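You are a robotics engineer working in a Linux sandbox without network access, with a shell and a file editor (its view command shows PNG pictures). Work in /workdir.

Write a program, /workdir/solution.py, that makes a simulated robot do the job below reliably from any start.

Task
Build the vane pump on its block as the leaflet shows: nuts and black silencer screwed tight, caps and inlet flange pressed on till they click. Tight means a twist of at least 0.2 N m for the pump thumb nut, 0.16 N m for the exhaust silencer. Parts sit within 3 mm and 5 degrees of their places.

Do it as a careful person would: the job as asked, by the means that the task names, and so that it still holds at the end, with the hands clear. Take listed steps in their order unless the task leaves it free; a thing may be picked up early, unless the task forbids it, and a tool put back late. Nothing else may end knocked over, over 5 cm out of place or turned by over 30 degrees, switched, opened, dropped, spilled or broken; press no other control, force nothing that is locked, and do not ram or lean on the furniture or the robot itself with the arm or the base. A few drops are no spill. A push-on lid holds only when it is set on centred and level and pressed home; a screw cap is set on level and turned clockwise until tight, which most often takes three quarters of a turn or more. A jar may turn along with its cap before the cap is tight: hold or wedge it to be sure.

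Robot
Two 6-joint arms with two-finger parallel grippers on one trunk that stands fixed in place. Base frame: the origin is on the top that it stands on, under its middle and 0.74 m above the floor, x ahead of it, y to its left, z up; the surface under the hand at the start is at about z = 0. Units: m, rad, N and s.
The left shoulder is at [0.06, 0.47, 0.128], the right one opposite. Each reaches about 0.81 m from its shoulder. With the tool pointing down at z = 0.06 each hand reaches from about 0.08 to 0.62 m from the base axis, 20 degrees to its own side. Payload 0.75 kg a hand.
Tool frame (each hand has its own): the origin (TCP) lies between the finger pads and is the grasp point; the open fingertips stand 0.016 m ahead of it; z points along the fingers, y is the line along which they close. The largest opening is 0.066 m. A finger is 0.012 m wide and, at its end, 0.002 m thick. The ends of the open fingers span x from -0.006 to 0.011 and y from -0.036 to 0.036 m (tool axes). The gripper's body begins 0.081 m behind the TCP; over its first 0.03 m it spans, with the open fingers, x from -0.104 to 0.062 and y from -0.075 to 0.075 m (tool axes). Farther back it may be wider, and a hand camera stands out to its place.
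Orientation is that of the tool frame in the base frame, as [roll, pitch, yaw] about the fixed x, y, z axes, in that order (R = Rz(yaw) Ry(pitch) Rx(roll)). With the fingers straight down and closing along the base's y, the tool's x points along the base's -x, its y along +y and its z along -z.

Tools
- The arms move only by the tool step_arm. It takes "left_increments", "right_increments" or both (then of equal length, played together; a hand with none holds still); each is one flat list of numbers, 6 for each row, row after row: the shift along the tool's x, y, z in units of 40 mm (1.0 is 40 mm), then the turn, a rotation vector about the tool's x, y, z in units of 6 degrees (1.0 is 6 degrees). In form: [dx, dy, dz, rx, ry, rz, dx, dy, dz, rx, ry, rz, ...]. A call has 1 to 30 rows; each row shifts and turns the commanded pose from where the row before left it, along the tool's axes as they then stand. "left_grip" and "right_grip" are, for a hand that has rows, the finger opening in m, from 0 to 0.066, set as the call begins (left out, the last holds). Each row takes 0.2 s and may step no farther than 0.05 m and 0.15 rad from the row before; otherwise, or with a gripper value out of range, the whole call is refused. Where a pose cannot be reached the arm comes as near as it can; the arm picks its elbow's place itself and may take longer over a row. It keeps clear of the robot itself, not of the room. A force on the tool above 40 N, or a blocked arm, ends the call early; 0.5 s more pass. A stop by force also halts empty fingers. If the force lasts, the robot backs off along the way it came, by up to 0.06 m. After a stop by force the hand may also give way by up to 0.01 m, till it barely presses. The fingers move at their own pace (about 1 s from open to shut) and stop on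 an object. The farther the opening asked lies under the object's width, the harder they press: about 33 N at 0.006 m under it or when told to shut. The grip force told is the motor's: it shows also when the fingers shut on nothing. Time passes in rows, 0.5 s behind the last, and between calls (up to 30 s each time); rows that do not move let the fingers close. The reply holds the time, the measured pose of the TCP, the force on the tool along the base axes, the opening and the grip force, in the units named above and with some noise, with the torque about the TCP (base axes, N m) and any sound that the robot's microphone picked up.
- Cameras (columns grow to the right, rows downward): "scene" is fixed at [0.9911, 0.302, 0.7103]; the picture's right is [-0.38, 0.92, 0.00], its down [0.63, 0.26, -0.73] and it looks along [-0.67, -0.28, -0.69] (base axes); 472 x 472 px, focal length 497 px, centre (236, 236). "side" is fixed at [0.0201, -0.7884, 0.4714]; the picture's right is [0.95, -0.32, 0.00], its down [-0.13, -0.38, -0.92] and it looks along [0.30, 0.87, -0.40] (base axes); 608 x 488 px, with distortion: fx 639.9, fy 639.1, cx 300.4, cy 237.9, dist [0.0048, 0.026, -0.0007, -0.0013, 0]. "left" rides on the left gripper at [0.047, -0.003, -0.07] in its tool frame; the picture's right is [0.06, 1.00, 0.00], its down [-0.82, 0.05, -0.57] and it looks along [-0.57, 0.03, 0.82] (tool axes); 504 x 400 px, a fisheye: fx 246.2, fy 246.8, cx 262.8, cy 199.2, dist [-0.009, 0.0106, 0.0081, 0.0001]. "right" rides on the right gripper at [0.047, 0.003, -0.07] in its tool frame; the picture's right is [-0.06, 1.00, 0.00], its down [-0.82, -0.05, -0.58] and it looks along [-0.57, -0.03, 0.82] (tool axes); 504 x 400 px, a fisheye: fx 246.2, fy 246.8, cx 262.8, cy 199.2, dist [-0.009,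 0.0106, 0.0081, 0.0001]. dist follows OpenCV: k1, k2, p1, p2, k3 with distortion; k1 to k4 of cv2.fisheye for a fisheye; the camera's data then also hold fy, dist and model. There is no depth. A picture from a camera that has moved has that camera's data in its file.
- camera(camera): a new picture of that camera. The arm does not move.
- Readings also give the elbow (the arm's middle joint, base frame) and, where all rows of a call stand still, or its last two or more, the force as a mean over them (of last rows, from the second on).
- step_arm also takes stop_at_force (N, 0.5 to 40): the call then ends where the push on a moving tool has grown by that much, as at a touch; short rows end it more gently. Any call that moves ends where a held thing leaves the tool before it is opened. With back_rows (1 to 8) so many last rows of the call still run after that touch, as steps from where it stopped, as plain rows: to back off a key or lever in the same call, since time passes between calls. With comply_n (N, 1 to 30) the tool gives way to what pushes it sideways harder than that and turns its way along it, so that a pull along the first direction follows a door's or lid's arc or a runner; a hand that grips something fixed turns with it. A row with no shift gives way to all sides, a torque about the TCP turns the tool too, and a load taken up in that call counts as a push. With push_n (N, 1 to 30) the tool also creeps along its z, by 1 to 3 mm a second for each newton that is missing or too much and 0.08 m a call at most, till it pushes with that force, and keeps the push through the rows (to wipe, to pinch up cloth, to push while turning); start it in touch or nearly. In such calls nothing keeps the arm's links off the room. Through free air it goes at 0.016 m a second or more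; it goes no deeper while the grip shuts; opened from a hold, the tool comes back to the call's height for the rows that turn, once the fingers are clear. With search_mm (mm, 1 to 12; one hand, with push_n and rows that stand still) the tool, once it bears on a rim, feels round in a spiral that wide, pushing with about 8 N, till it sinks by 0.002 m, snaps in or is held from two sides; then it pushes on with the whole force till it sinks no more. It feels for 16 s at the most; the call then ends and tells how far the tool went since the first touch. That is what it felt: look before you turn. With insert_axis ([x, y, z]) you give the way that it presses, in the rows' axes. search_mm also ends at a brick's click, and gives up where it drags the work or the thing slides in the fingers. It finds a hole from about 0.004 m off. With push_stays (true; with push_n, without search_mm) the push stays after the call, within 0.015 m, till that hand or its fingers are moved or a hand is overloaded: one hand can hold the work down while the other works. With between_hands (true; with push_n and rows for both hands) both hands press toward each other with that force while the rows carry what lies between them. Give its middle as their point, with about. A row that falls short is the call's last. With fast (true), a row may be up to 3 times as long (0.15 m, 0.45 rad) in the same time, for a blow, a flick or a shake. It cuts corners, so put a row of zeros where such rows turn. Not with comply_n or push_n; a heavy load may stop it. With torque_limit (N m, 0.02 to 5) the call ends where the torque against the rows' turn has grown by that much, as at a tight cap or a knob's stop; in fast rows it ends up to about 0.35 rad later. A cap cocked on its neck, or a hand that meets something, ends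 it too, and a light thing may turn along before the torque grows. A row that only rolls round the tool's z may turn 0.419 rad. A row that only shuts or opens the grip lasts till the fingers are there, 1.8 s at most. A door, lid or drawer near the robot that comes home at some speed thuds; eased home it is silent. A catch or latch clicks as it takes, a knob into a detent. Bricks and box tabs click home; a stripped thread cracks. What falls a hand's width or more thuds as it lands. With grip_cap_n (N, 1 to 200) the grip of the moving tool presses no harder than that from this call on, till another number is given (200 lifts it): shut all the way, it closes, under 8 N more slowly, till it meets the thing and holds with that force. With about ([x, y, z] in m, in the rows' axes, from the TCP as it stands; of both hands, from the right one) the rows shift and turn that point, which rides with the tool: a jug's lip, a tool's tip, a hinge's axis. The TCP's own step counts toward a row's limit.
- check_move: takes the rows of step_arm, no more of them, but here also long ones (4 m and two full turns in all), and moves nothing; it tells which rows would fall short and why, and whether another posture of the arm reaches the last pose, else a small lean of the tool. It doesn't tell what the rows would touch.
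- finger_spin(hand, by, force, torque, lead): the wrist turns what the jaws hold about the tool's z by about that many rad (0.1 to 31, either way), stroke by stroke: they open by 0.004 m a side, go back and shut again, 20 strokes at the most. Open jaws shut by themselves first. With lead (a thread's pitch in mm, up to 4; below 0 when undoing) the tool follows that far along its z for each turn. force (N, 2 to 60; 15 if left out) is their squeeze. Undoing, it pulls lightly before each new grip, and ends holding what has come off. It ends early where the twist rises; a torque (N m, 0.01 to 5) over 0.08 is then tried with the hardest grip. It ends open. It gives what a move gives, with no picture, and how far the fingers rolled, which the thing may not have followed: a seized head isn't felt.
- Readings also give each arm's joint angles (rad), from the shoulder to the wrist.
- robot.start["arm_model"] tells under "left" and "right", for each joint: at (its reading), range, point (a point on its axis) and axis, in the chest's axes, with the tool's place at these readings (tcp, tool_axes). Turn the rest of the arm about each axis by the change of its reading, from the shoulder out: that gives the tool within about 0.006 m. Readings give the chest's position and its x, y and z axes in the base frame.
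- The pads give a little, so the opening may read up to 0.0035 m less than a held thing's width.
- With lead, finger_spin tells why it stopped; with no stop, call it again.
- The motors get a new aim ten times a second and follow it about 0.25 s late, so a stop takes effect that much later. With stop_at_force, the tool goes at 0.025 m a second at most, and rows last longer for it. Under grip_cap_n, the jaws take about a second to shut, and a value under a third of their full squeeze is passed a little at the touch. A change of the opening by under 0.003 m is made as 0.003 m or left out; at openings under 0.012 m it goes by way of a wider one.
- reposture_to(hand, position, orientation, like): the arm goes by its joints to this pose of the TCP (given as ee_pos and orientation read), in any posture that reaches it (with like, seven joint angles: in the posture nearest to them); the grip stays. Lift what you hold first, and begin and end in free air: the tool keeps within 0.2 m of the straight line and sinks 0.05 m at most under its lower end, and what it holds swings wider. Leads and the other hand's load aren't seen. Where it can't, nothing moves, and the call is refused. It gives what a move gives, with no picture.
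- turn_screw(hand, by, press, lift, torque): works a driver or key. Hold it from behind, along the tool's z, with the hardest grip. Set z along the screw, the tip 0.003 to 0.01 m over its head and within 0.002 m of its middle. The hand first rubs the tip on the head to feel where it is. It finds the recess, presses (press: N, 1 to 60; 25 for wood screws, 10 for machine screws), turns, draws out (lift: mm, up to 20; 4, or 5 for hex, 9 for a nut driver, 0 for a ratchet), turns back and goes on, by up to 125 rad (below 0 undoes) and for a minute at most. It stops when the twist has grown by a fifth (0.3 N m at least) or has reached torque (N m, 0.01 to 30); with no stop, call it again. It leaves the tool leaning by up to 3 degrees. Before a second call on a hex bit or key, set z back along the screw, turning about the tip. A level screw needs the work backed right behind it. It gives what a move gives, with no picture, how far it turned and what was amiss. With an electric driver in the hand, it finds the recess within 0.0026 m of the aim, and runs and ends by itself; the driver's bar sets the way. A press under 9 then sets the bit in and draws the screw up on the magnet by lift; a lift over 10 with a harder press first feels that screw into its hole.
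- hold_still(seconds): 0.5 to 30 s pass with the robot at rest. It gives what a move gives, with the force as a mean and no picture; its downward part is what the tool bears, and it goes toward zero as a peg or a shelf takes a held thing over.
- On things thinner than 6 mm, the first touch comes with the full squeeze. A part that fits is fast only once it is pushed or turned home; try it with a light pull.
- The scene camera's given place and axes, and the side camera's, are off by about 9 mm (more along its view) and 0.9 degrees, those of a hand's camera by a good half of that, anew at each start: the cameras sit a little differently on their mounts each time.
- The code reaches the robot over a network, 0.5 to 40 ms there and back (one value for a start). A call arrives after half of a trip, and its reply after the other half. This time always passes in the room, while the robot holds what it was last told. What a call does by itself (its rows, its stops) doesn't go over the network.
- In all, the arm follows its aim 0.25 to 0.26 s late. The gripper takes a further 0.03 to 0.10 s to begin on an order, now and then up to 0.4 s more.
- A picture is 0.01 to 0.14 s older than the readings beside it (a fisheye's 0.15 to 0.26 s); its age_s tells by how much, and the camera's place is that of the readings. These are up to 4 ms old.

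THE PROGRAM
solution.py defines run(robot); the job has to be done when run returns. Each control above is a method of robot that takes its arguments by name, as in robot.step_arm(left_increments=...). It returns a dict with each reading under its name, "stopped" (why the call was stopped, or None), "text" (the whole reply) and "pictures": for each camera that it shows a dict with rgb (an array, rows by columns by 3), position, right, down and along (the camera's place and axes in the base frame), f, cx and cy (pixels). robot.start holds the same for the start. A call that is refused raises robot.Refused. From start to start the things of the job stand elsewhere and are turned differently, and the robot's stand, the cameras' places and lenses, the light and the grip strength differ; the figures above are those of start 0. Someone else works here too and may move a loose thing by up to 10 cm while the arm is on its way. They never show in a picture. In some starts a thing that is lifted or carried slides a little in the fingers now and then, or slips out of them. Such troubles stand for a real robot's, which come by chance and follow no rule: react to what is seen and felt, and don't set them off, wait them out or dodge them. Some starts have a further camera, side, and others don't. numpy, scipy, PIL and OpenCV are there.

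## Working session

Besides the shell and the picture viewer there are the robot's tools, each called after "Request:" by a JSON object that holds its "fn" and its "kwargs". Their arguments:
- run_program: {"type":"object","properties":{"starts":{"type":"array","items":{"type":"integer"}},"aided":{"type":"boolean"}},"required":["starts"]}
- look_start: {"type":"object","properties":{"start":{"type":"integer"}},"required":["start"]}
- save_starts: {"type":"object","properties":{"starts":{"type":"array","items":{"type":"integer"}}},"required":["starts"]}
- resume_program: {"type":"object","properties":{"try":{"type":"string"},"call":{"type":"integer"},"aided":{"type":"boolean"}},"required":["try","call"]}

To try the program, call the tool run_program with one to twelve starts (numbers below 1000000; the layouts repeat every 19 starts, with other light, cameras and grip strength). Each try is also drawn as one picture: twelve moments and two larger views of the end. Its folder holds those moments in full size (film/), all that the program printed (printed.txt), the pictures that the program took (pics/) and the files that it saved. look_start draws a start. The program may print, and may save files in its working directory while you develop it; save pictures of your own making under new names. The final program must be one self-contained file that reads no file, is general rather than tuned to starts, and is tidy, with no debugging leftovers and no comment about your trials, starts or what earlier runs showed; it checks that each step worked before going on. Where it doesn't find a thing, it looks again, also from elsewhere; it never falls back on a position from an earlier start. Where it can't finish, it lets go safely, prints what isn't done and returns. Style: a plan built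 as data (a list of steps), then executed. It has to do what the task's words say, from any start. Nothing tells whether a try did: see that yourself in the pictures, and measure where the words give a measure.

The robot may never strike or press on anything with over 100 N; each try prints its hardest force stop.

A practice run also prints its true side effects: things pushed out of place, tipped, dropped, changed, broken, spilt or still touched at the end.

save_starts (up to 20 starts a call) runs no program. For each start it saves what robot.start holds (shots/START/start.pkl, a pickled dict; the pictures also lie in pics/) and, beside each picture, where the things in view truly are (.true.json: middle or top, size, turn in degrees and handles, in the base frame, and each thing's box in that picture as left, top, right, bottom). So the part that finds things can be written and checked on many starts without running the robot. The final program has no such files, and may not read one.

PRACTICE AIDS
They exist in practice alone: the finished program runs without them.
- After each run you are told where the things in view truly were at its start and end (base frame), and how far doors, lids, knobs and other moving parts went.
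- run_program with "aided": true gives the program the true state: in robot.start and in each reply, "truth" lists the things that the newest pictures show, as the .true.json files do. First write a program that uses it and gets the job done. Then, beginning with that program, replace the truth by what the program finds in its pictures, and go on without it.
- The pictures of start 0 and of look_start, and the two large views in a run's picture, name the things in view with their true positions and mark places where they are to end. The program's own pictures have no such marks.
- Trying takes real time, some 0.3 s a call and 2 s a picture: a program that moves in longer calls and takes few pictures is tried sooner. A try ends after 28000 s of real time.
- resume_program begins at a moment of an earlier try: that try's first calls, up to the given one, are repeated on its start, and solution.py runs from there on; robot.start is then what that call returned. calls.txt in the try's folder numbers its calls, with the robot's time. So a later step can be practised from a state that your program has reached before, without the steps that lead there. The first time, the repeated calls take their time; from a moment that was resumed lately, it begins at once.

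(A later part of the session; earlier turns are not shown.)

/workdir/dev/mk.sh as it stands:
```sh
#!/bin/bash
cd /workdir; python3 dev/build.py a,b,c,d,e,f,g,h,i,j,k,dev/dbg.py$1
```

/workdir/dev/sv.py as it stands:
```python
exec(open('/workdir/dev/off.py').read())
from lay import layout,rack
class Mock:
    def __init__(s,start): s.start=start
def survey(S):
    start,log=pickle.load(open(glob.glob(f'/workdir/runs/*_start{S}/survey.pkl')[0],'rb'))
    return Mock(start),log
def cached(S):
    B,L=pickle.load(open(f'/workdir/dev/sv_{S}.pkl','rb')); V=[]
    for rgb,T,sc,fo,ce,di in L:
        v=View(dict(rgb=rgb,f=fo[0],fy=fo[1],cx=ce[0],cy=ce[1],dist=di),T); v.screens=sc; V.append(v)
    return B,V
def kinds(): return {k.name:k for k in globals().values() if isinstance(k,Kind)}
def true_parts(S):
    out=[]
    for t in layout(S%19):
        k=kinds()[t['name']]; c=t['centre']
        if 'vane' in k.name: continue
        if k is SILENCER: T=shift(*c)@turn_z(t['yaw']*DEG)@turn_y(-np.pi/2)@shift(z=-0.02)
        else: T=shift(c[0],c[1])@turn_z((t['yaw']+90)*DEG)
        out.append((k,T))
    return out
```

```bash
cd /workdir; cat src/i_*.py
```

```text
# ---------------------------------------------------------------- handling the parts

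NUDGES = [(0, 0), (0, 0), *[(r * MM * np.cos(a), r * MM * np.sin(a))
                            for r, count in ((1.2, 6), (2.2, 8)) for a in np.arange(count) * 2 * np.pi * 5 / count]]
PLAY = np.array([0.9, 0.9, 0]) * MM
IN_HAND = [(0.0005, 0.0005, 0.008, 1), (0.0007, 0.004, 0.02, 4), (0.003, 0.003, 0.008, 4), (0.002, 0.003, 0.08, 6),
           (0.002, 0.003, 0.3, 10)]


def squared(part):
    """A held part's pose in the tool's frame, once the closing pads have centred it and lined it up."""
    T, flat = part.T, part.kind.period and len(part.grip.sides) <= 2
    middle = apply(T, (0, 0, part.grip.height))
    across = np.eye(3)[np.argmax(np.abs(T[1, :2]))] * T[1, :3] if flat else T[1, :3] * [1, 1, 0]
    return pose(middle * [1, 0, 1], turn_between(T[:3, :3] @ unit(across), (0, 1, 0))) @ shift(*-middle) @ T


def encloses(part, thing, prism):
    """Whether a round part sits over this slim prism of a thing."""
    middle = apply(thing.T, (*prism.outline[:, :2].mean(0), 0))
    return not part.kind.period and np.ptp(prism.outline[:, 1]) < 0.015 and norm((middle - part.T[:3, 3])[:2]) < 0.004


class Handler(Explorer):
    """Picks parts up, keeps an eye on them in the hand and sets them down."""

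    def settle(self, arm, T, within, tries=3, about=np.eye(4)):
        """Move to T while the tool's point `about` is too far off. Tells how far off it stays."""
        for left in range(tries, -1, -1):
            miss = (arm.tool() @ about - T @ about)[:3, 3]
            if norm(miss * [1, 1, 0.5]) < within or not left:
                trace('settle',tries-left,miss*1000) #DEV
                return miss
            self.move(arm, T)

    def take(self, part, leg):
        """Look at a part twice on the way down to it, grip it and lift it."""
        arm, kind, planned = leg.arm, part.kind, part.T
        G = inv(planned) @ leg.take.tool
        clear = apply(planned, kind.solid.points)[:, 2].max() - apply(leg.take.tool, PAD[:3, 3])[2] + 0.018
        self.travel(arm, in_reach(arm, raised(leg.take.tool, clear + 0.04)), leg.take.gap)
        for along in (0.004, 0.002):
            if not self.refit(self.look(arm), part, along):
                self.bench.loose.remove(part)
                self.seek(kind, planned[:3, 3])
                raise Moved(f"the {kind.name} has been moved")
            change = twist(inv(planned) @ part.T)
            if norm(change[:3]) > 0.008 or norm(change[3:]) > 8 * DEG:
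                raise Moved(f"the {kind.name} has been moved")
            if along > 0.003:
                self.move(arm, in_reach(arm, raised(part.T @ G, clear)))
        self.move(arm, raised(part.T @ G, 0.008), 0.008)
        if self.settle(arm, part.T @ G, 0.001)[2] > 0.005:
            raise Trouble(f"the fingers met something beside the {kind.name}")
        if apply(part.T, kind.solid.points)[:, 2].max() - tips(part.T @ G)[:, 2].min() < 0.0045:
            arm.follow(arm.line(raised(part.T @ G, -0.005), 0.002), relax=False)
        self.bench.loose.remove(part)
        arm.held = Thing(kind, inv(arm.tool()) @ part.T, leg.take.grip)
        arm.grip(0)
        arm.check_grip()
        self.move(arm, in_reach(arm, raised(arm.tool(), 0.03)), 0.006)
        self.see_held(arm, self.look(arm), first=True)

    def see_held(self, arm, view, first=False):
        """Fit the held part anew. It may have slid between the pads, most likely downward, or swung about them."""
        arm.check_grip()
        tool, kind, guess = arm.tool(), arm.held.kind, squared(arm.held)
        seen = copy.copy(view)
        seen.screens = bodies(fingers(round(arm.held.grip.width / MM) + 2.6), tool)
        seen = self.bench.screened(seen, kind, tool @ guess)
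        to_own = adjoint(inv(guess) @ PAD @ turn_y(np.arctan2(-tool[2, 0], -tool[2, 2])))
        fit = Fit(tool @ guess, support=-np.inf)
        for aside, down, swing, tries in IN_HAND[2 * first:]:
            doubt = to_own @ np.diag(np.array([aside, 0.0004, down, 0.008, swing, 0.012]) ** 2) @ to_own.T
            further = best_fit(seen, kind.shape, tool @ guess, doubt, tries, (14, 8, 4, 2, 2) if tries > 1 else (3, 2, 2))
            if further.support > 1.08 * fit.support + 0.7:
                fit = further
        trace('held',round(arm.gap*1000,1),round(fit.support,1),round(fit.score,2),round(fit.share,2),twist(inv(PAD)@inv(tool)@fit.T@inv(arm.held.T)@PAD)*SC,note('held',seen,[(kind.shape,fit.T)])) #DEV
        arm.held.T = inv(tool) @ fit.T if fit.score > 0.35 else guess

    def let_go(self, arm, gap):
        """Stop pushing, open the fingers and lift them clear. Gives the part as it was left."""
        arm.relax()
        part, arm.held = Thing(arm.held.kind, arm.part()), None
        arm.grip(gap)
        self.withdraw(arm)
        return part

    def withdraw(self, arm):
        self.move(arm, raised(arm.tool(), 0.012), 0.004)
        self.move(arm, in_reach(arm, raised(arm.tool(), 0.035)))

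    def set_down(self, arm, T, gap):
        """Stand the held part on the table at T."""
        self.travel(arm, in_reach(arm, raised(T, 0.02) @ inv(arm.held.T)))
        self.see_held(arm, self.look(arm))
        self.move(arm, raised(T, 0.006) @ inv(arm.held.T))
        self.move(arm, raised(T, -0.003) @ inv(arm.held.T), 0.003, relax=False)
        part = self.let_go(arm, gap)
        part.T = shift(*(part.T - T)[:2, 3]) @ T
        self.bench.loose.append(part)

    def shelve(self, arm):
        """Stand the held part on a free spot of the table."""
        kind = arm.held.kind
        self.rise(arm)
        spots = [T @ turn_z(yaw) if T[2, 2] > 0.9 else T
                 for T in self.router.stops(Thing(kind, arm.part())) for yaw in np.arange(4) * np.pi / 2]
        tools = [T @ inv(arm.held.T) for T in spots]
        grasps = [self.router.grasp(arm, arm.held.grip, tool, None) for tool in tools]
        costs = [strain(arm, grasp.tool) + grasp.cost for grasp in grasps]
        if not min(costs, default=np.inf) < np.inf:
            raise Trouble(f"there is no room to set the {kind.name} down")
        self.set_down(arm, spots[np.argmin(costs)], grasps[np.argmin(costs)].gap)

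    def plan_leg(self, kind, target, steepest):
        """The part to move next, its leg, and whether that leg ends at the target."""
        for _ in range(20):
            parts = [part for part in self.bench.loose if part.kind is kind] or [self.seek(kind)]
            part = min(parts, key=lambda part: norm(part.T[:3, 3] - target[:3, 3]))
            legs = self.router.route(part, target, steepest)
            part, leg = (part, legs[0]) if legs else self.router.aside(part)
            if leg is None:
                break
            trace('route',part.kind.name,[f"{l.arm.side} {slant(l.take.tool)/DEG:.0f}/{slant(l.give.tool)/DEG:.0f} ({l.take.cost:.1f},{l.give.cost:.1f}) {l.target[:2,3]}" for l in legs or [leg]]) #DEV
            self.make_way(leg.arm)
            refused = [(leg.arm, grasp.tool, np.inf) for grasp in (leg.take, leg.give)
                       if not leg.arm.allows(self.way(leg.arm, grasp.tool))]
            if not refused:
                return part, leg, leg.target is target
            self.router.barred += refused
        raise Trouble(f"no hand can get at the {kind.name}")

    def bring(self, kind, target, steepest):
        """Get a part into the hand that will take it to the target. Gives the leg and the part's end pose."""
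        for _ in range(9):
            part, leg, last = self.plan_leg(kind, target, steepest)
            end = leg.give.tool @ inv(leg.take.tool) @ part.T
            try:
                self.take(part, leg)
            except Moved:
                trace('MOVED') #DEV
                continue
            if last:
                return leg, end
            self.set_down(leg.arm, end, leg.give.gap)
        raise Trouble(f"the {kind.name} couldn't be brought")


class Fitter(Handler):
    """Builds the parts in. Places are reckoned from the block, as the working hand's camera sees it."""

    def see_block(self, arm, view, part):
        """The block's pose as this arm finds it, in a view that shows the part before it."""
        block = self.bench.block
        seen = self.bench.screened(view, block.kind, block.T, block)
        seen.screens = seen.screens + bodies(part.kind.shape, part.T)
        fit = best_fit(seen, block.kind.shape, block.T, self.calibration.doubt(arm, arm.q), 2, (9, 5, 3, 2, 2))
        trace('block',round(fit.score,2),round(fit.support),twist(inv(block.T@shift(0.03,0,0.1))@fit.T@shift(0.03,0,0.1))*SC,note('block',seen,[(block.kind.shape,fit.T)])) #DEV
        return fit.T if fit.score > 0.3 else block.T

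    def sight(self, arm):
        view = self.look(arm)
        self.see_held(arm, view)
        return self.see_block(arm, view, Thing(arm.held.kind, arm.part()))

    def place(self, step):
        """The step's place in the block's frame."""
        host = next((thing for thing in self.bench.built if thing.kind is step.host), self.bench.block)
        return inv(self.bench.block.T) @ host.T @ step.place

    def fetch(self, step):
        """Get the step's part in hand. Gives the leg, and the part's pose at release in the block's frame."""
        leg, end = self.bring(step.kind, self.bench.block.T @ raised(self.place(step), step.drop), step.steepest)
        return leg, inv(self.bench.block.T) @ end

    def lower(self, arm, T, entry):
        """Lower the held part, in short steps near the entry's height, to a little below T or till it is held up."""
        goal = z = arm.part()[2, 3]
        while goal > T[2, 3] - 0.005 and z - goal < 0.0045:
            goal = max(goal - (0.003 if goal > entry - 0.01 else 0.008), T[2, 3] - 0.005)
            if not arm.follow(arm.line(at_height(T, goal) @ inv(arm.held.T), 0.003), relax=False):
                break
            z = arm.part()[2, 3]
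            trace('lower',round(goal*1000),(arm.part()-at_height(T,goal))[:3,3]*1000,arm.force) #DEV

    def insert(self, arm, step, place):
        """Lower the held part to its place, lifting it and shifting it a little when it catches.
        A vane is lifted above the shaft, which else hides it from the camera."""
        def over(block, z):
            return block @ at_height(place, z) @ inv(arm.held.T)

        hover = step.entry + 0.004
        for count, nudge in enumerate(NUDGES):
            if step.host or not count:
                self.travel(arm, in_reach(arm, over(self.bench.block.T, SHAFT_TOP * MM if step.host else hover + 0.012)))
                block = self.sight(arm)
                if self.router.room(arm, over(self.bench.block.T, place[2, 3]), arm.held.grip.width) < -0.001:
                    raise Trouble(f"the {step.kind.name} has slid too far in the fingers")
                self.move(arm, over(block, hover + 0.004), 0.008)
                self.settle(arm, over(block, hover), 0.001, 2, arm.held.T)
            aim = self.sight(arm) @ shift(*nudge)
            self.settle(arm, over(aim, hover), 0.0008, 2, arm.held.T)
            self.lower(arm, aim @ place, step.entry)
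            block = self.sight(arm)
            now = inv(block) @ arm.part()
            trace('INSERTED',twist(inv(place)@now)*SC) #DEV
            if now[2, 3] - place[2, 3] < 0.003:
                return block
            hover = hover if step.host else now[2, 3] + 0.004
            self.move(arm, over(block, hover), 0.003)
        raise Trouble(f"the {step.kind.name} won't go in")

    def block_view(self, arm, part):
        """A new view, its camera placed by what it shows of the block; and the block as the arm finds it."""
        view = self.look(arm)
        block = self.see_block(arm, view, part)
        back = self.bench.block.T @ inv(block)
        view.T, view.screens = back @ view.T, [moved(screen, back) for screen in view.screens]
        return view, block

    def locate(self, view, part, along, sunk=False):
        """Fit a part on the block anew. Of one that is sunk into others, only the top shows."""
        level = part.T[2, 3] + (part.kind.height + 0.004 if sunk else 0.004)
        view, shape = copy.copy(view), part.kind.top if sunk else part.kind.shape
        for thing in (thing for thing in self.bench.built + [self.bench.block] if thing is not part):
            view.screens = view.screens + bodies([prism for prism in thing.kind.shape if thing.T[2, 3] + prism.z1 > level
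                                                  and not encloses(part, thing, prism)], thing.T)
        to_own = adjoint(shift(z=part.kind.height / 2))
        doubt = np.r_[along, along, 0.002, 8 * along, 8 * along, 0.04 if part.kind.period else 0.001]
        fit = best_fit(view, shape, part.T, to_own @ np.diag(doubt ** 2) @ to_own.T, 3, (8, 4, 2, 2))
        fit.seen,fit.shape=view,shape #DEV
        return fit

    def inspect(self, arm, step):
        """The step's part, if the camera finds it in its place or caught above it."""
        kind, seat, sunk = step.kind, self.bench.block.T @ self.place(step), step.host is not None
        top = apply(seat, (0, 0, kind.height))
        others = (self.viewpoints(arm, top, 0.17, [(yaw, 0) for yaw, _ in ALL_SIDES], PLUMB) if sunk
                  else self.viewpoints(arm, top, 0.17, ALL_SIDES))
        for T in (None, *islice(others, 2)):
            if T is not None:
                self.travel(arm, T, FULL_GAP)
            view, _ = self.block_view(arm, Thing(kind, seat))
            fits = [self.locate(view, Thing(kind, at_height(seat, z)), 0.001, sunk)
                    for z in np.arange(seat[2, 3], seat[2, 3] + MM if sunk else step.entry + 0.004, 0.005)]
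            fit = max(fits, key=lambda fit: fit.support * fit.score * (1.3 if fit is fits[0] else 1))
            trace('inspect',step.kind.name,round(fit.score,2),round(fit.share,2),round(fit.support),twist(inv(seat)@fit.T)*SC,np.round([f.support*f.score for f in fits],1),tint_fits(fit.seen,step.kind,fit.T,kind.height-MM),note('sits',fit.seen,[(fit.shape,fit.T)])) #DEV
            if sunk and fit.share > 0.55 and tint_fits(view, kind, fit.T, kind.height - MM):
                fit.T = at_height(fit.T, seat[2, 3])
            elif sunk or fit.share < 0.2:
                continue
            if fit.score > 0.4:
                self.follow_rotor(view, seat)
                return Thing(kind, fit.T)

    def follow_rotor(self, view, seat):
        """A rotor has play on its shaft: see how the one beside this seat stands now."""
        for rotor in self.bench.built:
            if rotor.kind in (TALL_ROTOR, SHORT_ROTOR) and (np.abs(rotor.T - seat)[:3, 3] < (0.02, 0.02, 0.005)).all():
                fit = self.locate(view, rotor, 0.0005, True)
                trace('rotor',round(fit.score,2),twist(inv(self.bench.block.T)@fit.T)*SC) #DEV
                if fit.score > 0.4:
                    rotor.T = at_height(fit.T, rotor.T[2, 3])

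    def on_place(self, step, height=0.003):
        """The loose part that lies on the step's place, or up to this much above it."""
        seat = self.bench.block.T @ self.place(step)
        for part in self.bench.loose:
            miss = twist(inv(seat) @ part.T)
            if (part.kind is step.kind and norm(miss[:2]) < 0.003 and miss[2] < height
                    and norm([*miss[3:5], wrap(miss[5], part.kind.period) if part.kind.period else 0]) < 5 * DEG):
                return part

    def accept(self, step):
        """Count the step's part as built in, if it lies in its place."""
        part = self.on_place(step)
        if part is None:
            raise Trouble(f"the {step.kind.name} isn't in its place")
        self.bench.loose.remove(part)
        seat = self.bench.block.T @ self.place(step)
        part.T = shift(*seat[:3, 3] + np.clip((part.T - seat)[:3, 3], -PLAY, PLAY)) @ turn_z(yaw_of(part.T))
        self.bench.build_in(part)

    def release(self, leg, step):
        """Let go of the part on its place, and see where it stays."""
        self.let_go(leg.arm, leg.give.gap)
        return self.look_after(leg.arm, step)

    def look_after(self, arm, step):
        """Look for the step's part on its place, else round about; from now on it counts as loose."""
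        part = self.inspect(arm, step)
        if part is None:
            return self.seek(step.kind, (self.bench.block.T @ self.place(step))[:3, 3])
        self.bench.loose.append(part)
        return part

    def stack(self, step):
        """Lower the part over the shaft and the studs, or into its slot."""
        if not self.on_place(step):
            leg, place = self.fetch(step)
            self.insert(leg.arm, step, place)
            self.release(leg, step)
        self.accept(step)
```

```bash
cd /workdir; cat src/j_*.py src/k_*.py; cat dev/dbg.py dev/drop.py dev/r3.py dev/par.sh dev/ed.py
```

```text
class Builder(Fitter):
    """Screws and presses parts on, and carries out the steps of the plan."""
    NOTCH = 7.5 * DEG

    def arc(self, arm, kind, tool, axis, but=None):
        """The ends of the turn about the axis, a quarter at most, that the hand has room and reach for."""
        def possible(notches):
            T = swung(tool, axis, notches * self.NOTCH)
            return (strain(arm, T) < 2 and arm.joints(T)[2] > min(arm.joints(tool)[2] - 0.1, 0.8)
                    and self.router.room(arm, T, kind.grips[0].openings[0], but) > 0.003)

        free = set(filter(possible, range(-20, 21)))
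        spans = [(first, len(list(takewhile(free.__contains__, range(first - 1, first - 13, -1))))) for first in free]
        first, span = max(spans, key=lambda pair: pair[1] - 0.2 * abs(pair[0] - pair[1] / 2), default=(0, 0))
        return first * self.NOTCH, (first - span) * self.NOTCH

    def swing(self, arm, tool, axis, to, **options):
        """Turn the hand about the axis to this angle, the faster the less the wrist has to go round."""
        turn = np.clip(0.0045 / (0.0033 + HAND * np.sin(slant(tool))), 0.07, 0.25)
        now = yaw_of(arm.tool() @ inv(tool))
        angles = np.linspace(now, to, int(abs(to - now) / (0.9 * turn)) + 2)[1:]
        arm.follow([arm.joints(swung(tool, axis, angle)) for angle in angles], turn=turn, **options)

    def start_thread(self, step):
        """Set the part on its thread and turn it till it stays down under a light pull."""
        leg, place = self.fetch(step)
        arm = leg.arm
        end = self.bench.block.T @ place
        first, last = self.arc(arm, step.kind, end @ inv(arm.held.T), end[:3, 3])
        trace('arc',first/DEG,last/DEG) #DEV
        for nudge in NUDGES[:8]:
            aim = shift(*nudge) @ place
            end = self.insert(arm, step, swung(aim, aim[:3, 3], first)) @ aim
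            self.swing(arm, raised(end, -0.005) @ inv(arm.held.T), end[:3, 3], last, relax=False)
            arm.follow(arm.line(raised(arm.tool(), 0.008), 0.003), relax=False)
            height = (inv(self.sight(arm)) @ arm.part())[2, 3]
            trace('pulled',round((height-step.entry)*1000,1),arm.force) #DEV
            if height < step.entry + 0.0025:
                return self.release(leg, step)
        raise Trouble(f"the {step.kind.name} doesn't catch on its thread")

    def stroke(self, arm, step, tool, axis, first, last):
        """Grip the part and turn it from the first angle to the last. Gives the torque it resists with."""
        self.swing(arm, tool, axis, first)
        self.settle(arm, swung(tool, axis, first), 0.002, 2)
        arm.grip(0, grip_cap_n=step.squeeze)
        trace('shut',arm.gap,arm.squeeze,(arm.tool()-swung(tool,axis,first))[:3,3]*1000) #DEV
        torque, grip = 0, step.kind.grips[0]
        if arm.gap > grip.width - 0.004:
            self.swing(arm, raised(tool, -0.003), axis, last, relax=False)
            torque = -arm.torque if arm.gap > grip.width - 0.004 else 0
            trace('turned',round(-arm.torque,3),arm.force,arm.gap,(arm.tool()-swung(tool,axis,last))[:3,3]*1000) #DEV
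            arm.relax()
        arm.grip(grip.openings[0], grip_cap_n=200)
        return torque

    def tighten(self, step, part):
        """Turn the part, stroke by stroke, till it is down and has twice resisted with the step's torque."""
        place = self.place(step)
        seat = self.bench.block.T @ place
        options = [(arm, grasp, *self.arc(arm, step.kind, grasp.tool, seat[:3, 3], part))
                   for (arm, _), grasp in self.router.options(step.kind, seat, part, step.steepest).items()]
        if not options:
            raise Trouble(f"no hand can turn the {step.kind.name}")
        arm, grasp, first, last = min(options, key=lambda way: way[1].cost + 1 / (0.01 + way[2] - way[3]))
        trace('tighten',arm.side,round(slant(grasp.tool)/DEG),first/DEG,last/DEG) #DEV
        self.travel(arm, in_reach(arm, raised(swung(grasp.tool, seat[:3, 3], first), 0.035)), grasp.grip.openings[0])
        heights, firm = [], 0
        while firm < 2 and (len(heights) < 4 or heights[-1] < heights[-4] - 0.0005):
            view, block = self.block_view(arm, part)
            fit = self.locate(view, Thing(step.kind, at_height(seat, part.T[2, 3])), 0.0006)
            trace('height',round(fit.score,2),round(fit.share,2),twist(inv(seat)@fit.T)*SC,note('height',fit.seen,[(fit.shape,fit.T)])) #DEV
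            part.T = fit.T if fit.score > 0.4 else part.T
            heights.append(part.T[2, 3] - seat[2, 3])
            end = raised(block @ place, heights[-1])
            tool = end @ inv(seat) @ grasp.tool
            if len(heights) == 1:
                self.move(arm, swung(tool, end[:3, 3], first), 0.006)
            for short in range(4):
                if firm < 2:
                    stop = last + short * self.NOTCH * (heights[-1] < 0.002) * (first - last > 0.7)
                    firm += self.stroke(arm, step, tool, end[:3, 3], first, stop) > step.torque + 0.07
        self.withdraw(arm)
        part.T = (self.inspect(arm, step) or part).T
        return firm == 2

    def screw(self, step):
        """Start the part on its thread, run it down and tighten it."""
        if not self.on_place(step, step.drop + 0.003):
            self.start_thread(step)
        part = self.on_place(step, step.drop + 0.003)
        if not part or not self.tighten(step, part):
            raise Trouble(f"the {step.kind.name} doesn't get tight")
        self.accept(step)

    def press(self, step):
        """Set the part on, and push on its top with the fingertips, a little harder each time, till it clicks."""
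        leg, place = self.fetch(step)
        arm, arm.sounds = leg.arm, ""
        end = self.insert(arm, step, place) @ raised(place, -step.drop)
        tool = end @ inv(arm.held.T)
        self.let_go(arm, leg.give.gap)
        arm.grip(leg.give.grip.width - 0.011)
        tool = shift(*apply(end, (0, 0, step.kind.height)) - tips(tool).mean(0)) @ tool
        self.settle(arm, raised(tool, step.drop + 0.004), 0.001, 2)
        for depth in np.arange(0, 0.021, 0.004):
            if arm.clicked() or not arm.follow(arm.line(raised(tool, -depth), 0.003), relax=False):
                break
            trace('pressed',depth,arm.sounds,arm.force,(arm.tool()-tool)[:3,3]*1000) #DEV
        arm.relax()
        self.withdraw(arm)
        arm.grip(FULL_GAP)
        self.look_after(arm, step)
        if not arm.clicked():
            raise Trouble(f"the {step.kind.name} didn't click")
        self.accept(step)

    def recover(self, step):
        """After trouble: have both hands empty and in free air, and know where the part is."""
        for arm in self.arms:
            if arm.held and arm.grips():
                self.shelve(arm)
            elif arm.held:
                lost, near, arm.held = arm.held, arm.part()[:3, 3], None
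                arm.grip(lost.grip.openings[1])
                self.rise(arm)
                seat = self.bench.block.T @ self.place(step)
                if lost.kind is step.kind and norm((near - seat[:3, 3])[:2]) < 0.03:
                    self.look_after(arm, step)
                else:
                    self.seek(lost.kind, near)
            self.rise(arm)

    def carry_out(self, step, attempts=6):
        for attempt in range(attempts):
            try:
                if attempt:
                    self.recover(step)
                return step.action(self, step)
            except (Trouble, self.robot.Refused) as trouble:
                print(f"{step}: {trouble}")
                trace('TROUBLE',trouble) #DEV
        raise Trouble(f"{step} failed {attempts} times")

    def finish(self):
        """Leave nothing in the hands, and take them clear of the work."""
        for arm in self.arms:
            with suppress(Trouble, self.robot.Refused):
                if arm.held and arm.grips():
                    self.shelve(arm)
            with suppress(Trouble, self.robot.Refused):
                self.park(arm)


# ---------------------------------------------------------------- the plan (mm, degrees, N, N m)

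class Step:
    """Build a part in by an action. Its foot ends at `place` in the frame of the `host`, and first meets
    something at the height `entry`. The hand lowers it to `drop` above its place, at a slant of `steepest`
    at most. A screwed part is tight at `torque`, and is turned with the grip force `squeeze`."""

    def __init__(self, action, kind, place, entry, host=None, drop=0, steepest=40, torque=None, squeeze=200):
        self.action, self.kind, self.host, self.steepest = action, kind, host, steepest
        self.place, self.entry, self.drop = shift(*np.multiply(place, MM)), entry * MM, drop * MM
        self.torque, self.squeeze = torque, squeeze

    def __str__(self):
        return f"{self.action.__name__} the {self.kind.name}"


PLAN = [
    Step(Builder.stack, TALL_ROTOR, (PAD_X, SHAFT_Y, 34), SHAFT_TOP),
    Step(Builder.stack, TALL_STATOR, (PAD_X, 0, 34), SHAFT_TOP),
    Step(Builder.stack, BROWN_VANE, (14.6, 0, 0), 64, TALL_ROTOR, drop=13, steepest=20),
    Step(Builder.stack, BROWN_VANE, (-14.6, 0, 0), 64, TALL_ROTOR, drop=13, steepest=20),
    Step(Builder.stack, DIVIDING_PLATE, (PAD_X, 0, 64), SHAFT_TOP),
    Step(Builder.stack, SHORT_ROTOR, (PAD_X, SHAFT_Y, 74), SHAFT_TOP),
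    Step(Builder.stack, SHORT_STATOR, (PAD_X, 0, 74), SHAFT_TOP),
    Step(Builder.stack, BLACK_VANE, (14.6, 0, 0), 94, SHORT_ROTOR, drop=12, steepest=20),
    Step(Builder.stack, BLACK_VANE, (-14.6, 0, 0), 94, SHORT_ROTOR, drop=12, steepest=20),
    Step(Builder.stack, END_PLATE, (PAD_X, 0, 94), SHAFT_TOP),
    Step(Builder.screw, NUT, (PAD_X, -STUD_Y, 106.3), STUD_TOP, drop=7, steepest=10, torque=0.2),
    Step(Builder.screw, NUT, (PAD_X, STUD_Y, 106.3), STUD_TOP, drop=7, steepest=10, torque=0.2),
    Step(Builder.screw, SILENCER, (PORT_X, -PORT_Y, 31.7), 37, drop=5.3, steepest=10, torque=0.16, squeeze=24),
    Step(Builder.press, SHAFT_CAP, (PAD_X, SHAFT_Y, 109), SHAFT_TOP, drop=5, steepest=20),
    Step(Builder.press, BALLAST_CAP, (PORT_X, 0, 31.7), 42.8, drop=5, steepest=20),
    Step(Builder.press, FLANGE, (PORT_X, PORT_Y, 31.7), 42.8, drop=5, steepest=20),
]


def run(robot):
    robot=ROBOT[0]=Counting(robot) #DEV
    builder, left = Builder(robot), list(PLAN)
    try:
        builder.survey()
        while left:
            checkpoint(builder,robot); trace('=====',len(PLAN)-len(left),left[0],robot.t) #DEV
            builder.carry_out(left[0])
            del left[0]
    except (Trouble, robot.Refused) as trouble:
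        print(f"Stopped: {trouble}")
    builder.finish()
    print("Not done: " + "; ".join(map(str, left)) if left else "The pump is built.")


import pickle,time,os
np.set_printoptions(precision=2,suppress=True,linewidth=170)
SC=np.array([1000,1000,1000,57.3,57.3,57.3])
COUNT=[0]
def overlay(view,items,scale=2):
    im=cv2.resize(view.rgb[:,:,::-1],None,fx=scale,fy=scale,interpolation=cv2.INTER_CUBIC)
    for k,(shape,T) in enumerate(items):
        pts,tg,piece,w,seen=visible_edges(shape,apply(inv(T),view.T[:3,3]))
        P=apply(T,pts[seen]); P=P[view.sees(P)]
        for u in (view.project(P)+0.5)*scale-0.5: cv2.circle(im,(int(u[0]*16),int(u[1]*16)),8,[(0,0,255),(0,255,0),(255,0,255),(255,255,0)][k%4],-1,cv2.LINE_AA,4)
    return im
def note(tag,view,items=()):
    COUNT[0]+=1; os.makedirs('o',exist_ok=True)
    cv2.imwrite(f'o/{COUNT[0]:03d}_{tag.replace(" ","_")}.jpg',overlay(view,items),[1,88])
    pickle.dump((view.rgb,view.T,view.screens,[T for _,T in items]),open(f'o/{COUNT[0]:03d}.pkl','wb'))
    return COUNT[0]
class Counting:
    def __init__(s,robot): s.r=robot; s.n=0; s.t=0; s.truth=None; s.start=robot.start; s.Refused=robot.Refused
    def __getattr__(s,name):
        if name.startswith('__'): raise AttributeError(name)
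        f=getattr(s.r,name)
        def call(*a,**k):
            s.n+=1; r=f(*a,**k); s.t=r.get('time_s',s.t); s.truth=r.get('truth') or s.truth
            extra={key:v for key,v in r.items() if not key.startswith(('left_','right_','chest')) and key not in ('text','truth','pictures','time_s','stopped','every row is in reach','arm_model','stops so far')}
            if extra or r.get('stopped'): trace('REPLY',name,r.get('stopped'),str(extra)[:600])
            with open('replies.txt','a') as o: print(s.n,name,{a:b for a,b in k.items() if 'incr' not in a},' | '.join(l for l in r['text'].split('\n') if not l.startswith(('left_','right_','chest','time_s')) and 'joints allow' not in l)[:900],file=o)
            return r
        return call
def upgrade(F):
    F.__class__=Builder
    old,F.bench.built=F.bench.built,[]
    for p in old: F.bench.build_in(p)
    return F
class Keep(pickle.Pickler):
    def persistent_id(s,o):
        if isinstance(o,Counting): return ('robot',)
        if isinstance(o,type) and globals().get(o.__name__) is o: return ('global',o.__name__)
        if isinstance(o,Kind):
            for k,v in globals().items():
                if v is o: return ('global',k)
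def checkpoint(state,robot):
    os.makedirs('ck',exist_ok=True); Keep(open(f'ck/{robot.n}.pkl','wb')).dump(state); trace('CHECKPOINT')
def restore(robot,run,n):
    import glob
    class Load(pickle.Unpickler):
        def persistent_load(s,p): return robot if p[0]=='robot' else globals()[p[1]]
    robot.n=n
    return Load(open(glob.glob(f'/workdir/runs/{run}*/ck/{n}.pkl')[0],'rb')).load()
ROBOT=[None]
def trace(*a):
    with open('trace.txt','a') as f: print(f'[{ROBOT[0].n if ROBOT[0] else 0}]',*[str(x).replace('np.float64','').replace('array','') for x in a],file=f)


def truth_of(kind):
    ROBOT[0].camera(camera='scene')
    return [(t.get('middle'),t.get('turn')) if isinstance(t,dict) else t for t in (ROBOT[0].truth or []) if kind.name in str(t)]
def run(robot):
    robot=ROBOT[0]=Counting(robot)
    F=Builder(robot); F.survey()
    rng=np.random.default_rng(int(abs(robot.start['left_ee_pos'][0])*1e6))
    order=[s for s in PLAN if s.kind.period<4]+[PLAN[4],PLAN[6]]
    order=order[1:3]+order[4:]+[order[0],order[3]]
    for step in order:
        checkpoint(F,robot); trace('=====',step,robot.t)
        target=F.bench.block.T@shift(PAD_X*MM,0,0.13) if step.host else F.bench.block.T@raised(step.place,step.drop)
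        dropped=False; res='FAIL'
        for attempt in range(5):
            try:
                if attempt: F.recover(step)
                if not dropped:
                    if step.host:
                        racked=[p for p in F.bench.loose if p.kind is step.kind and abs(p.T[2,3]-0.004)<0.002 and p.T[2,2]>0.9]
                        part=racked[0]
                    else: part=[p for p in F.bench.loose if p.kind is step.kind][0]
                    leg=F.router.route(part,target,step.steepest)[0]; F.take(part,leg); arm=leg.arm
                    path=F.way(arm,in_reach(arm,at_height(target,0.14)@inv(arm.held.T)))
                    F.go(arm,path[:int(rng.integers(3,7))])
                    trace('DROP from',arm.part()[:3,3]*1000); dropped=True
                    arm.send([arm.aim]*2,grip=min(arm.held.grip.width+0.006,0.066)); arm.grip(0)
                    trace('TRUTH',truth_of(step.kind)); lost=set(map(id,F.bench.loose))
                    arm.check_grip()
                keep=[p for p in F.bench.loose if p.kind is step.kind and id(p) in lost]
                new=[p for p in F.bench.loose if p.kind is step.kind and id(p) not in lost] or [F.seek(step.kind)]
                for p in keep: F.bench.loose.remove(p); F.bench.fixtures.append(p)
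                try: leg,end=F.bring(step.kind,target,step.steepest)
                finally:
                    for p in keep: F.bench.fixtures.remove(p); F.bench.loose.append(p)
                F.shelve(leg.arm); trace('TRUTH',truth_of(step.kind)); res='ok'; break
            except (Trouble,robot.Refused) as e:
                trace('TROUBLE',e); res+=' / '+str(e)[:40]
        print(step.kind.name,attempt,res)
    F.finish()
exec(open('/workdir/dev/sv.py').read())
import time
def trace(*a): pass
def bench_of(S):
    K=kinds(); B,V=cached(S); L=[Thing(K[n],T) for n,T in pickle.load(open(f'/workdir/dev/bench_{S}.pkl','rb'))]
    b=Bench(B); b.fixtures=[b.block]+L[1:5]; b.loose=L[5:]; return b
def show(l): return f"{l.arm.side[0]}{slant(l.take.tool)/DEG:.0f}/{slant(l.give.tool)/DEG:.0f}({l.take.cost:.1f},{l.give.cost:.1f})"
for S in map(int,sys.argv[1:]):
    r,log=survey(S); F=Builder(r); F.bench=b=bench_of(S); F.router=R=Router(b,F.arms); out=[]; t=time.time(); n=0
    for s in PLAN:
        k=s.kind; seat=b.block.T@F.place(s); T=raised(seat,s.drop); p=min((p for p in b.loose if p.kind is k),key=lambda p:norm(p.T[:3,3]-T[:3,3]))
        legs=R.route(p,T,s.steepest); pre=''
        if legs is None:
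            o,l=R.aside(p)
            if o: o.T=l.target; pre='ASIDE '+o.kind.name; legs=R.route(p,T,s.steepest)
        n+=len(legs or [])
        if not legs or len(legs)>3 or pre or max(l.take.cost+l.give.cost for l in legs)>2: out.append(k.name.split()[0][:2]+k.name.split()[-1][:3]+':'+pre+('>'.join(map(show,legs)) if legs else 'NONE'))
        p.T=seat
        if s.torque and legs:
            a=F.arc(legs[-1].arm,k,legs[-1].give.tool,seat[:3,3],p)
            o=[(arm,g,*F.arc(arm,k,g.tool,seat[:3,3],p)) for (arm,_),g in R.options(k,seat,p,s.steepest).items()]
            arm,g,f,l=min(o,key=lambda w:w[1].cost+1/(0.01+w[2]-w[3])); out.append(f'[{(a[0]-a[1])/DEG:.0f} {arm.side[0]}{slant(g.tool)/DEG:.0f} {(f-l)/DEG:.0f} q3={arm.joints(g.tool)[2]:.2f}]')
        b.loose.remove(p); b.build_in(p)
    print(S%19,round(time.time()-t),n,' '.join(out),flush=True)
#!/bin/bash
export OMP_NUM_THREADS=1 OPENBLAS_NUM_THREADS=1
python3 $1 100 101 102 103 104 105 106 107 108 109 > /tmp/a.txt 2>&1 &
python3 $1 110 111 112 113 114 115 116 117 118 > /tmp/b.txt 2>&1; wait; cat /tmp/a.txt /tmp/b.txt
def sub(f,a,b):
    f='/workdir/src/'+f+'.py'; s=open(f).read(); assert s.count(a)==1,(f,a,s.count(a)); open(f,'w').write(s.replace(a,b))
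def span(f,a,b,new):
    f='/workdir/src/'+f+'.py'; s=open(f).read(); i=s.index(a); j=s.index(b,i) if b else len(s); open(f,'w').write(s[:i]+new+s[j:])
```

```bash
cd /workdir; nproc; dev/mk.sh ,dev/drop.py; cat dev/off.py; (dev/par.sh dev/r3.py > /tmp/r3.txt 2>&1 &) ; sleep 1
```

```text
2
2114 lines
import glob
for f in sorted(glob.glob('/workdir/src/[a-y]_*.py'))+['/workdir/dev/tools.py']: exec(open(f).read())
SC=np.array([1000,1000,1000,57.3,57.3,57.3])
INTR=dict(f=246.2,fy=246.8,cx=262.8,cy=199.2,dist=[-0.009,0.0106,0.0081,0.0001])
def load(run,tag):
    out=[]
    for f in sorted(glob.glob(f'/workdir/runs/{run}*/o/*_{tag}.jpg')):
        rgb,T,screens,Ts=pickle.load(open(f.rsplit('/',1)[0]+'/'+f.rsplit('/',1)[1][:3]+'.pkl','rb'))
        v=View({**INTR,'rgb':rgb},T); v.screens=screens; v.name=f; out.append((v,Ts))
    return out
```

Request:
{"fn": "run_program", "kwargs": {"starts": [209,214], "aided": true}}

```text
start 209: the program ran to its end; ended at 3505 s after 1387 calls; force stops 0; side effects: vane nut was dropped, not set down; vane stator low was dropped, not set down; vane inlet was dropped, not set down; vane rotor tall was dropped, not set down; vane nut was dropped, not set down; picture: runs/035_start209/film.png
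truly, at the start (base frame, m): tall rotor middle [0.231, 0.293, 0.015], turned -158.0 degrees; tall stator middle [0.141, 0.097, 0.015], turned -82.0 degrees; dividing plate middle [0.441, 0.218, 0.005], turned 93.0 degrees; short rotor middle [0.236, -0.108, 0.01], turned -94.0 degrees; short stator middle [0.48, -0.156, 0.01], turned -164.0 degrees; end plate middle [0.288, -0.252, 0.006], turned 28.0 degrees; brown vane middle [0.24, 0.104, 0.019], turned -90.0 degrees; brown vane middle [0.24, 0.068, 0.019], turned -90.0 degrees; black vane middle [0.24, 0.032, 0.014], turned -90.0 degrees; black vane middle [0.24, -0.004, 0.014], turned -90.0 degrees; pump thumb nut middle [0.388, -0.211, 0.009], turned -166.0 degrees; pump thumb nut middle [0.321, -0.16, 0.009], turned -79.0 degrees; shaft cap middle [0.41, -0.283, 0.009], turned -96.0 degrees; inlet flange middle [0.264, 0.212, 0.015], turned 2.0 degrees; ballast cap middle [0.643, 0.255, 0.009], turned 42.0 degrees; exhaust silencer middle [0.521, -0.073, 0.016], turned 153.0 degrees
truly, at the end (base frame, m): tall rotor middle [0.114, 0.279, 0.015], turned 134.0 degrees; tall stator middle [0.115, 0.121, 0.015], turned -90.0 degrees; dividing plate middle [0.434, 0.24, 0.005], turned -45.0 degrees; short rotor middle [0.475, -0.06, 0.01], turned 46.0 degrees; short stator middle [0.478, -0.159, 0.01], turned -135.0 degrees; end plate middle [0.288, -0.252, 0.006], turned 28.0 degrees; brown vane middle [0.213, 0.161, 0.015], turned -135.0 degrees; brown vane middle [0.194, -0.061, 0.015], turned 0.0 degrees; black vane middle [0.115, 0.001, 0.01], turned -135.0 degrees; black vane middle [0.237, 0.01, 0.012], turned 79.0 degrees; pump thumb nut middle [0.175, 0.0, 0.009], turned -45.0 degrees; pump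 thumb nut middle [0.396, -0.099, 0.009], turned -85.0 degrees; shaft cap middle [0.116, -0.061, 0.009], turned -13.0 degrees; inlet flange middle [0.337, 0.262, 0.015], turned -107.0 degrees; ballast cap middle [0.338, 0.2, 0.009], turned 57.0 degrees; exhaust silencer middle [0.155, 0.219, 0.02], turned -11.0 degrees
brown vane 1 ok
brown vane 1 ok
black vane 1 ok
black vane 4 FAIL / the black vane isn't between the fingers / no hand can get at the black vane / no hand can get at the black vane / no hand can get at the black vane / no hand can get at the black vane
pump thumb nut 1 ok
pump thumb nut 1 ok
exhaust silencer 1 ok
shaft cap 1 ok
ballast cap 1 ok
inlet flange 2 ok
dividing plate 1 ok
short stator 1 ok
tall rotor 1 ok
short rotor 2 ok

start 214: the program ran to its end; ended at 5608 s after 1866 calls; force stops 6, the hardest at 54 N; side effects: vane rotor tall was dropped, not set down; vane middle was dropped, not set down; vane rotor low was dropped, not set down; vane inlet was dropped, not set down; picture: runs/035_start214/film.png
truly, at the start (base frame, m): tall rotor middle [0.061, 0.122, 0.015], turned 58.0 degrees; tall stator middle [0.082, 0.266, 0.015], turned 26.0 degrees; dividing plate middle [0.383, 0.378, 0.005], turned -37.0 degrees; short rotor middle [0.392, 0.028, 0.01], turned -84.0 degrees; short stator middle [0.159, -0.24, 0.01], turned 39.0 degrees; end plate middle [0.413, -0.385, 0.006], turned -33.0 degrees; brown vane middle [0.14, 0.054, 0.019], turned -90.0 degrees; brown vane middle [0.14, 0.018, 0.019], turned -90.0 degrees; black vane middle [0.14, -0.018, 0.014], turned -90.0 degrees; black vane middle [0.14, -0.054, 0.014], turned -90.0 degrees; pump thumb nut middle [0.275, 0.138, 0.009], turned 71.0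 degrees; pump thumb nut middle [0.566, -0.164, 0.009], turned -97.0 degrees; shaft cap middle [0.141, -0.107, 0.009], turned 24.0 degrees; inlet flange middle [0.168, 0.13, 0.015], turned 170.0 degrees; ballast cap middle [0.316, -0.148, 0.009], turned 23.0 degrees; exhaust silencer middle [0.411, -0.167, 0.016], turned 81.0 degrees
truly, at the end (base frame, m): 
brown vane 4 FAIL / the brown vane isn't between the fingers / no hand can get at the brown vane / no hand can get at the brown vane / no hand can get at the brown vane / no hand can get at the brown vane
brown vane 4 FAIL / the brown vane isn't between the fingers / no hand can get at the brown vane / no hand can get at the brown vane / no hand can get at the brown vane / no hand can get at the brown vane
black vane 1 ok
black vane 4 FAIL / the black vane isn't between the fingers / the left arm was stopped: stopped in row / the left arm was stopped: stopped in row / no hand can get at the black vane / no hand can get at the black vane
pump thumb nut 1 ok
pump thumb nut 4 FAIL / the pump thumb nut isn't between the fin / no pump thumb nut was found / no pump thumb nut was found / no pump thumb nut was found / no pump thumb nut was found
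exhaust silencer 1 ok
shaft cap 3 ok
ballast cap 1 ok
inlet flange 1 ok
dividing plate 1 ok
short stator 1 ok
tall rotor 1 ok
short rotor 1 ok
```

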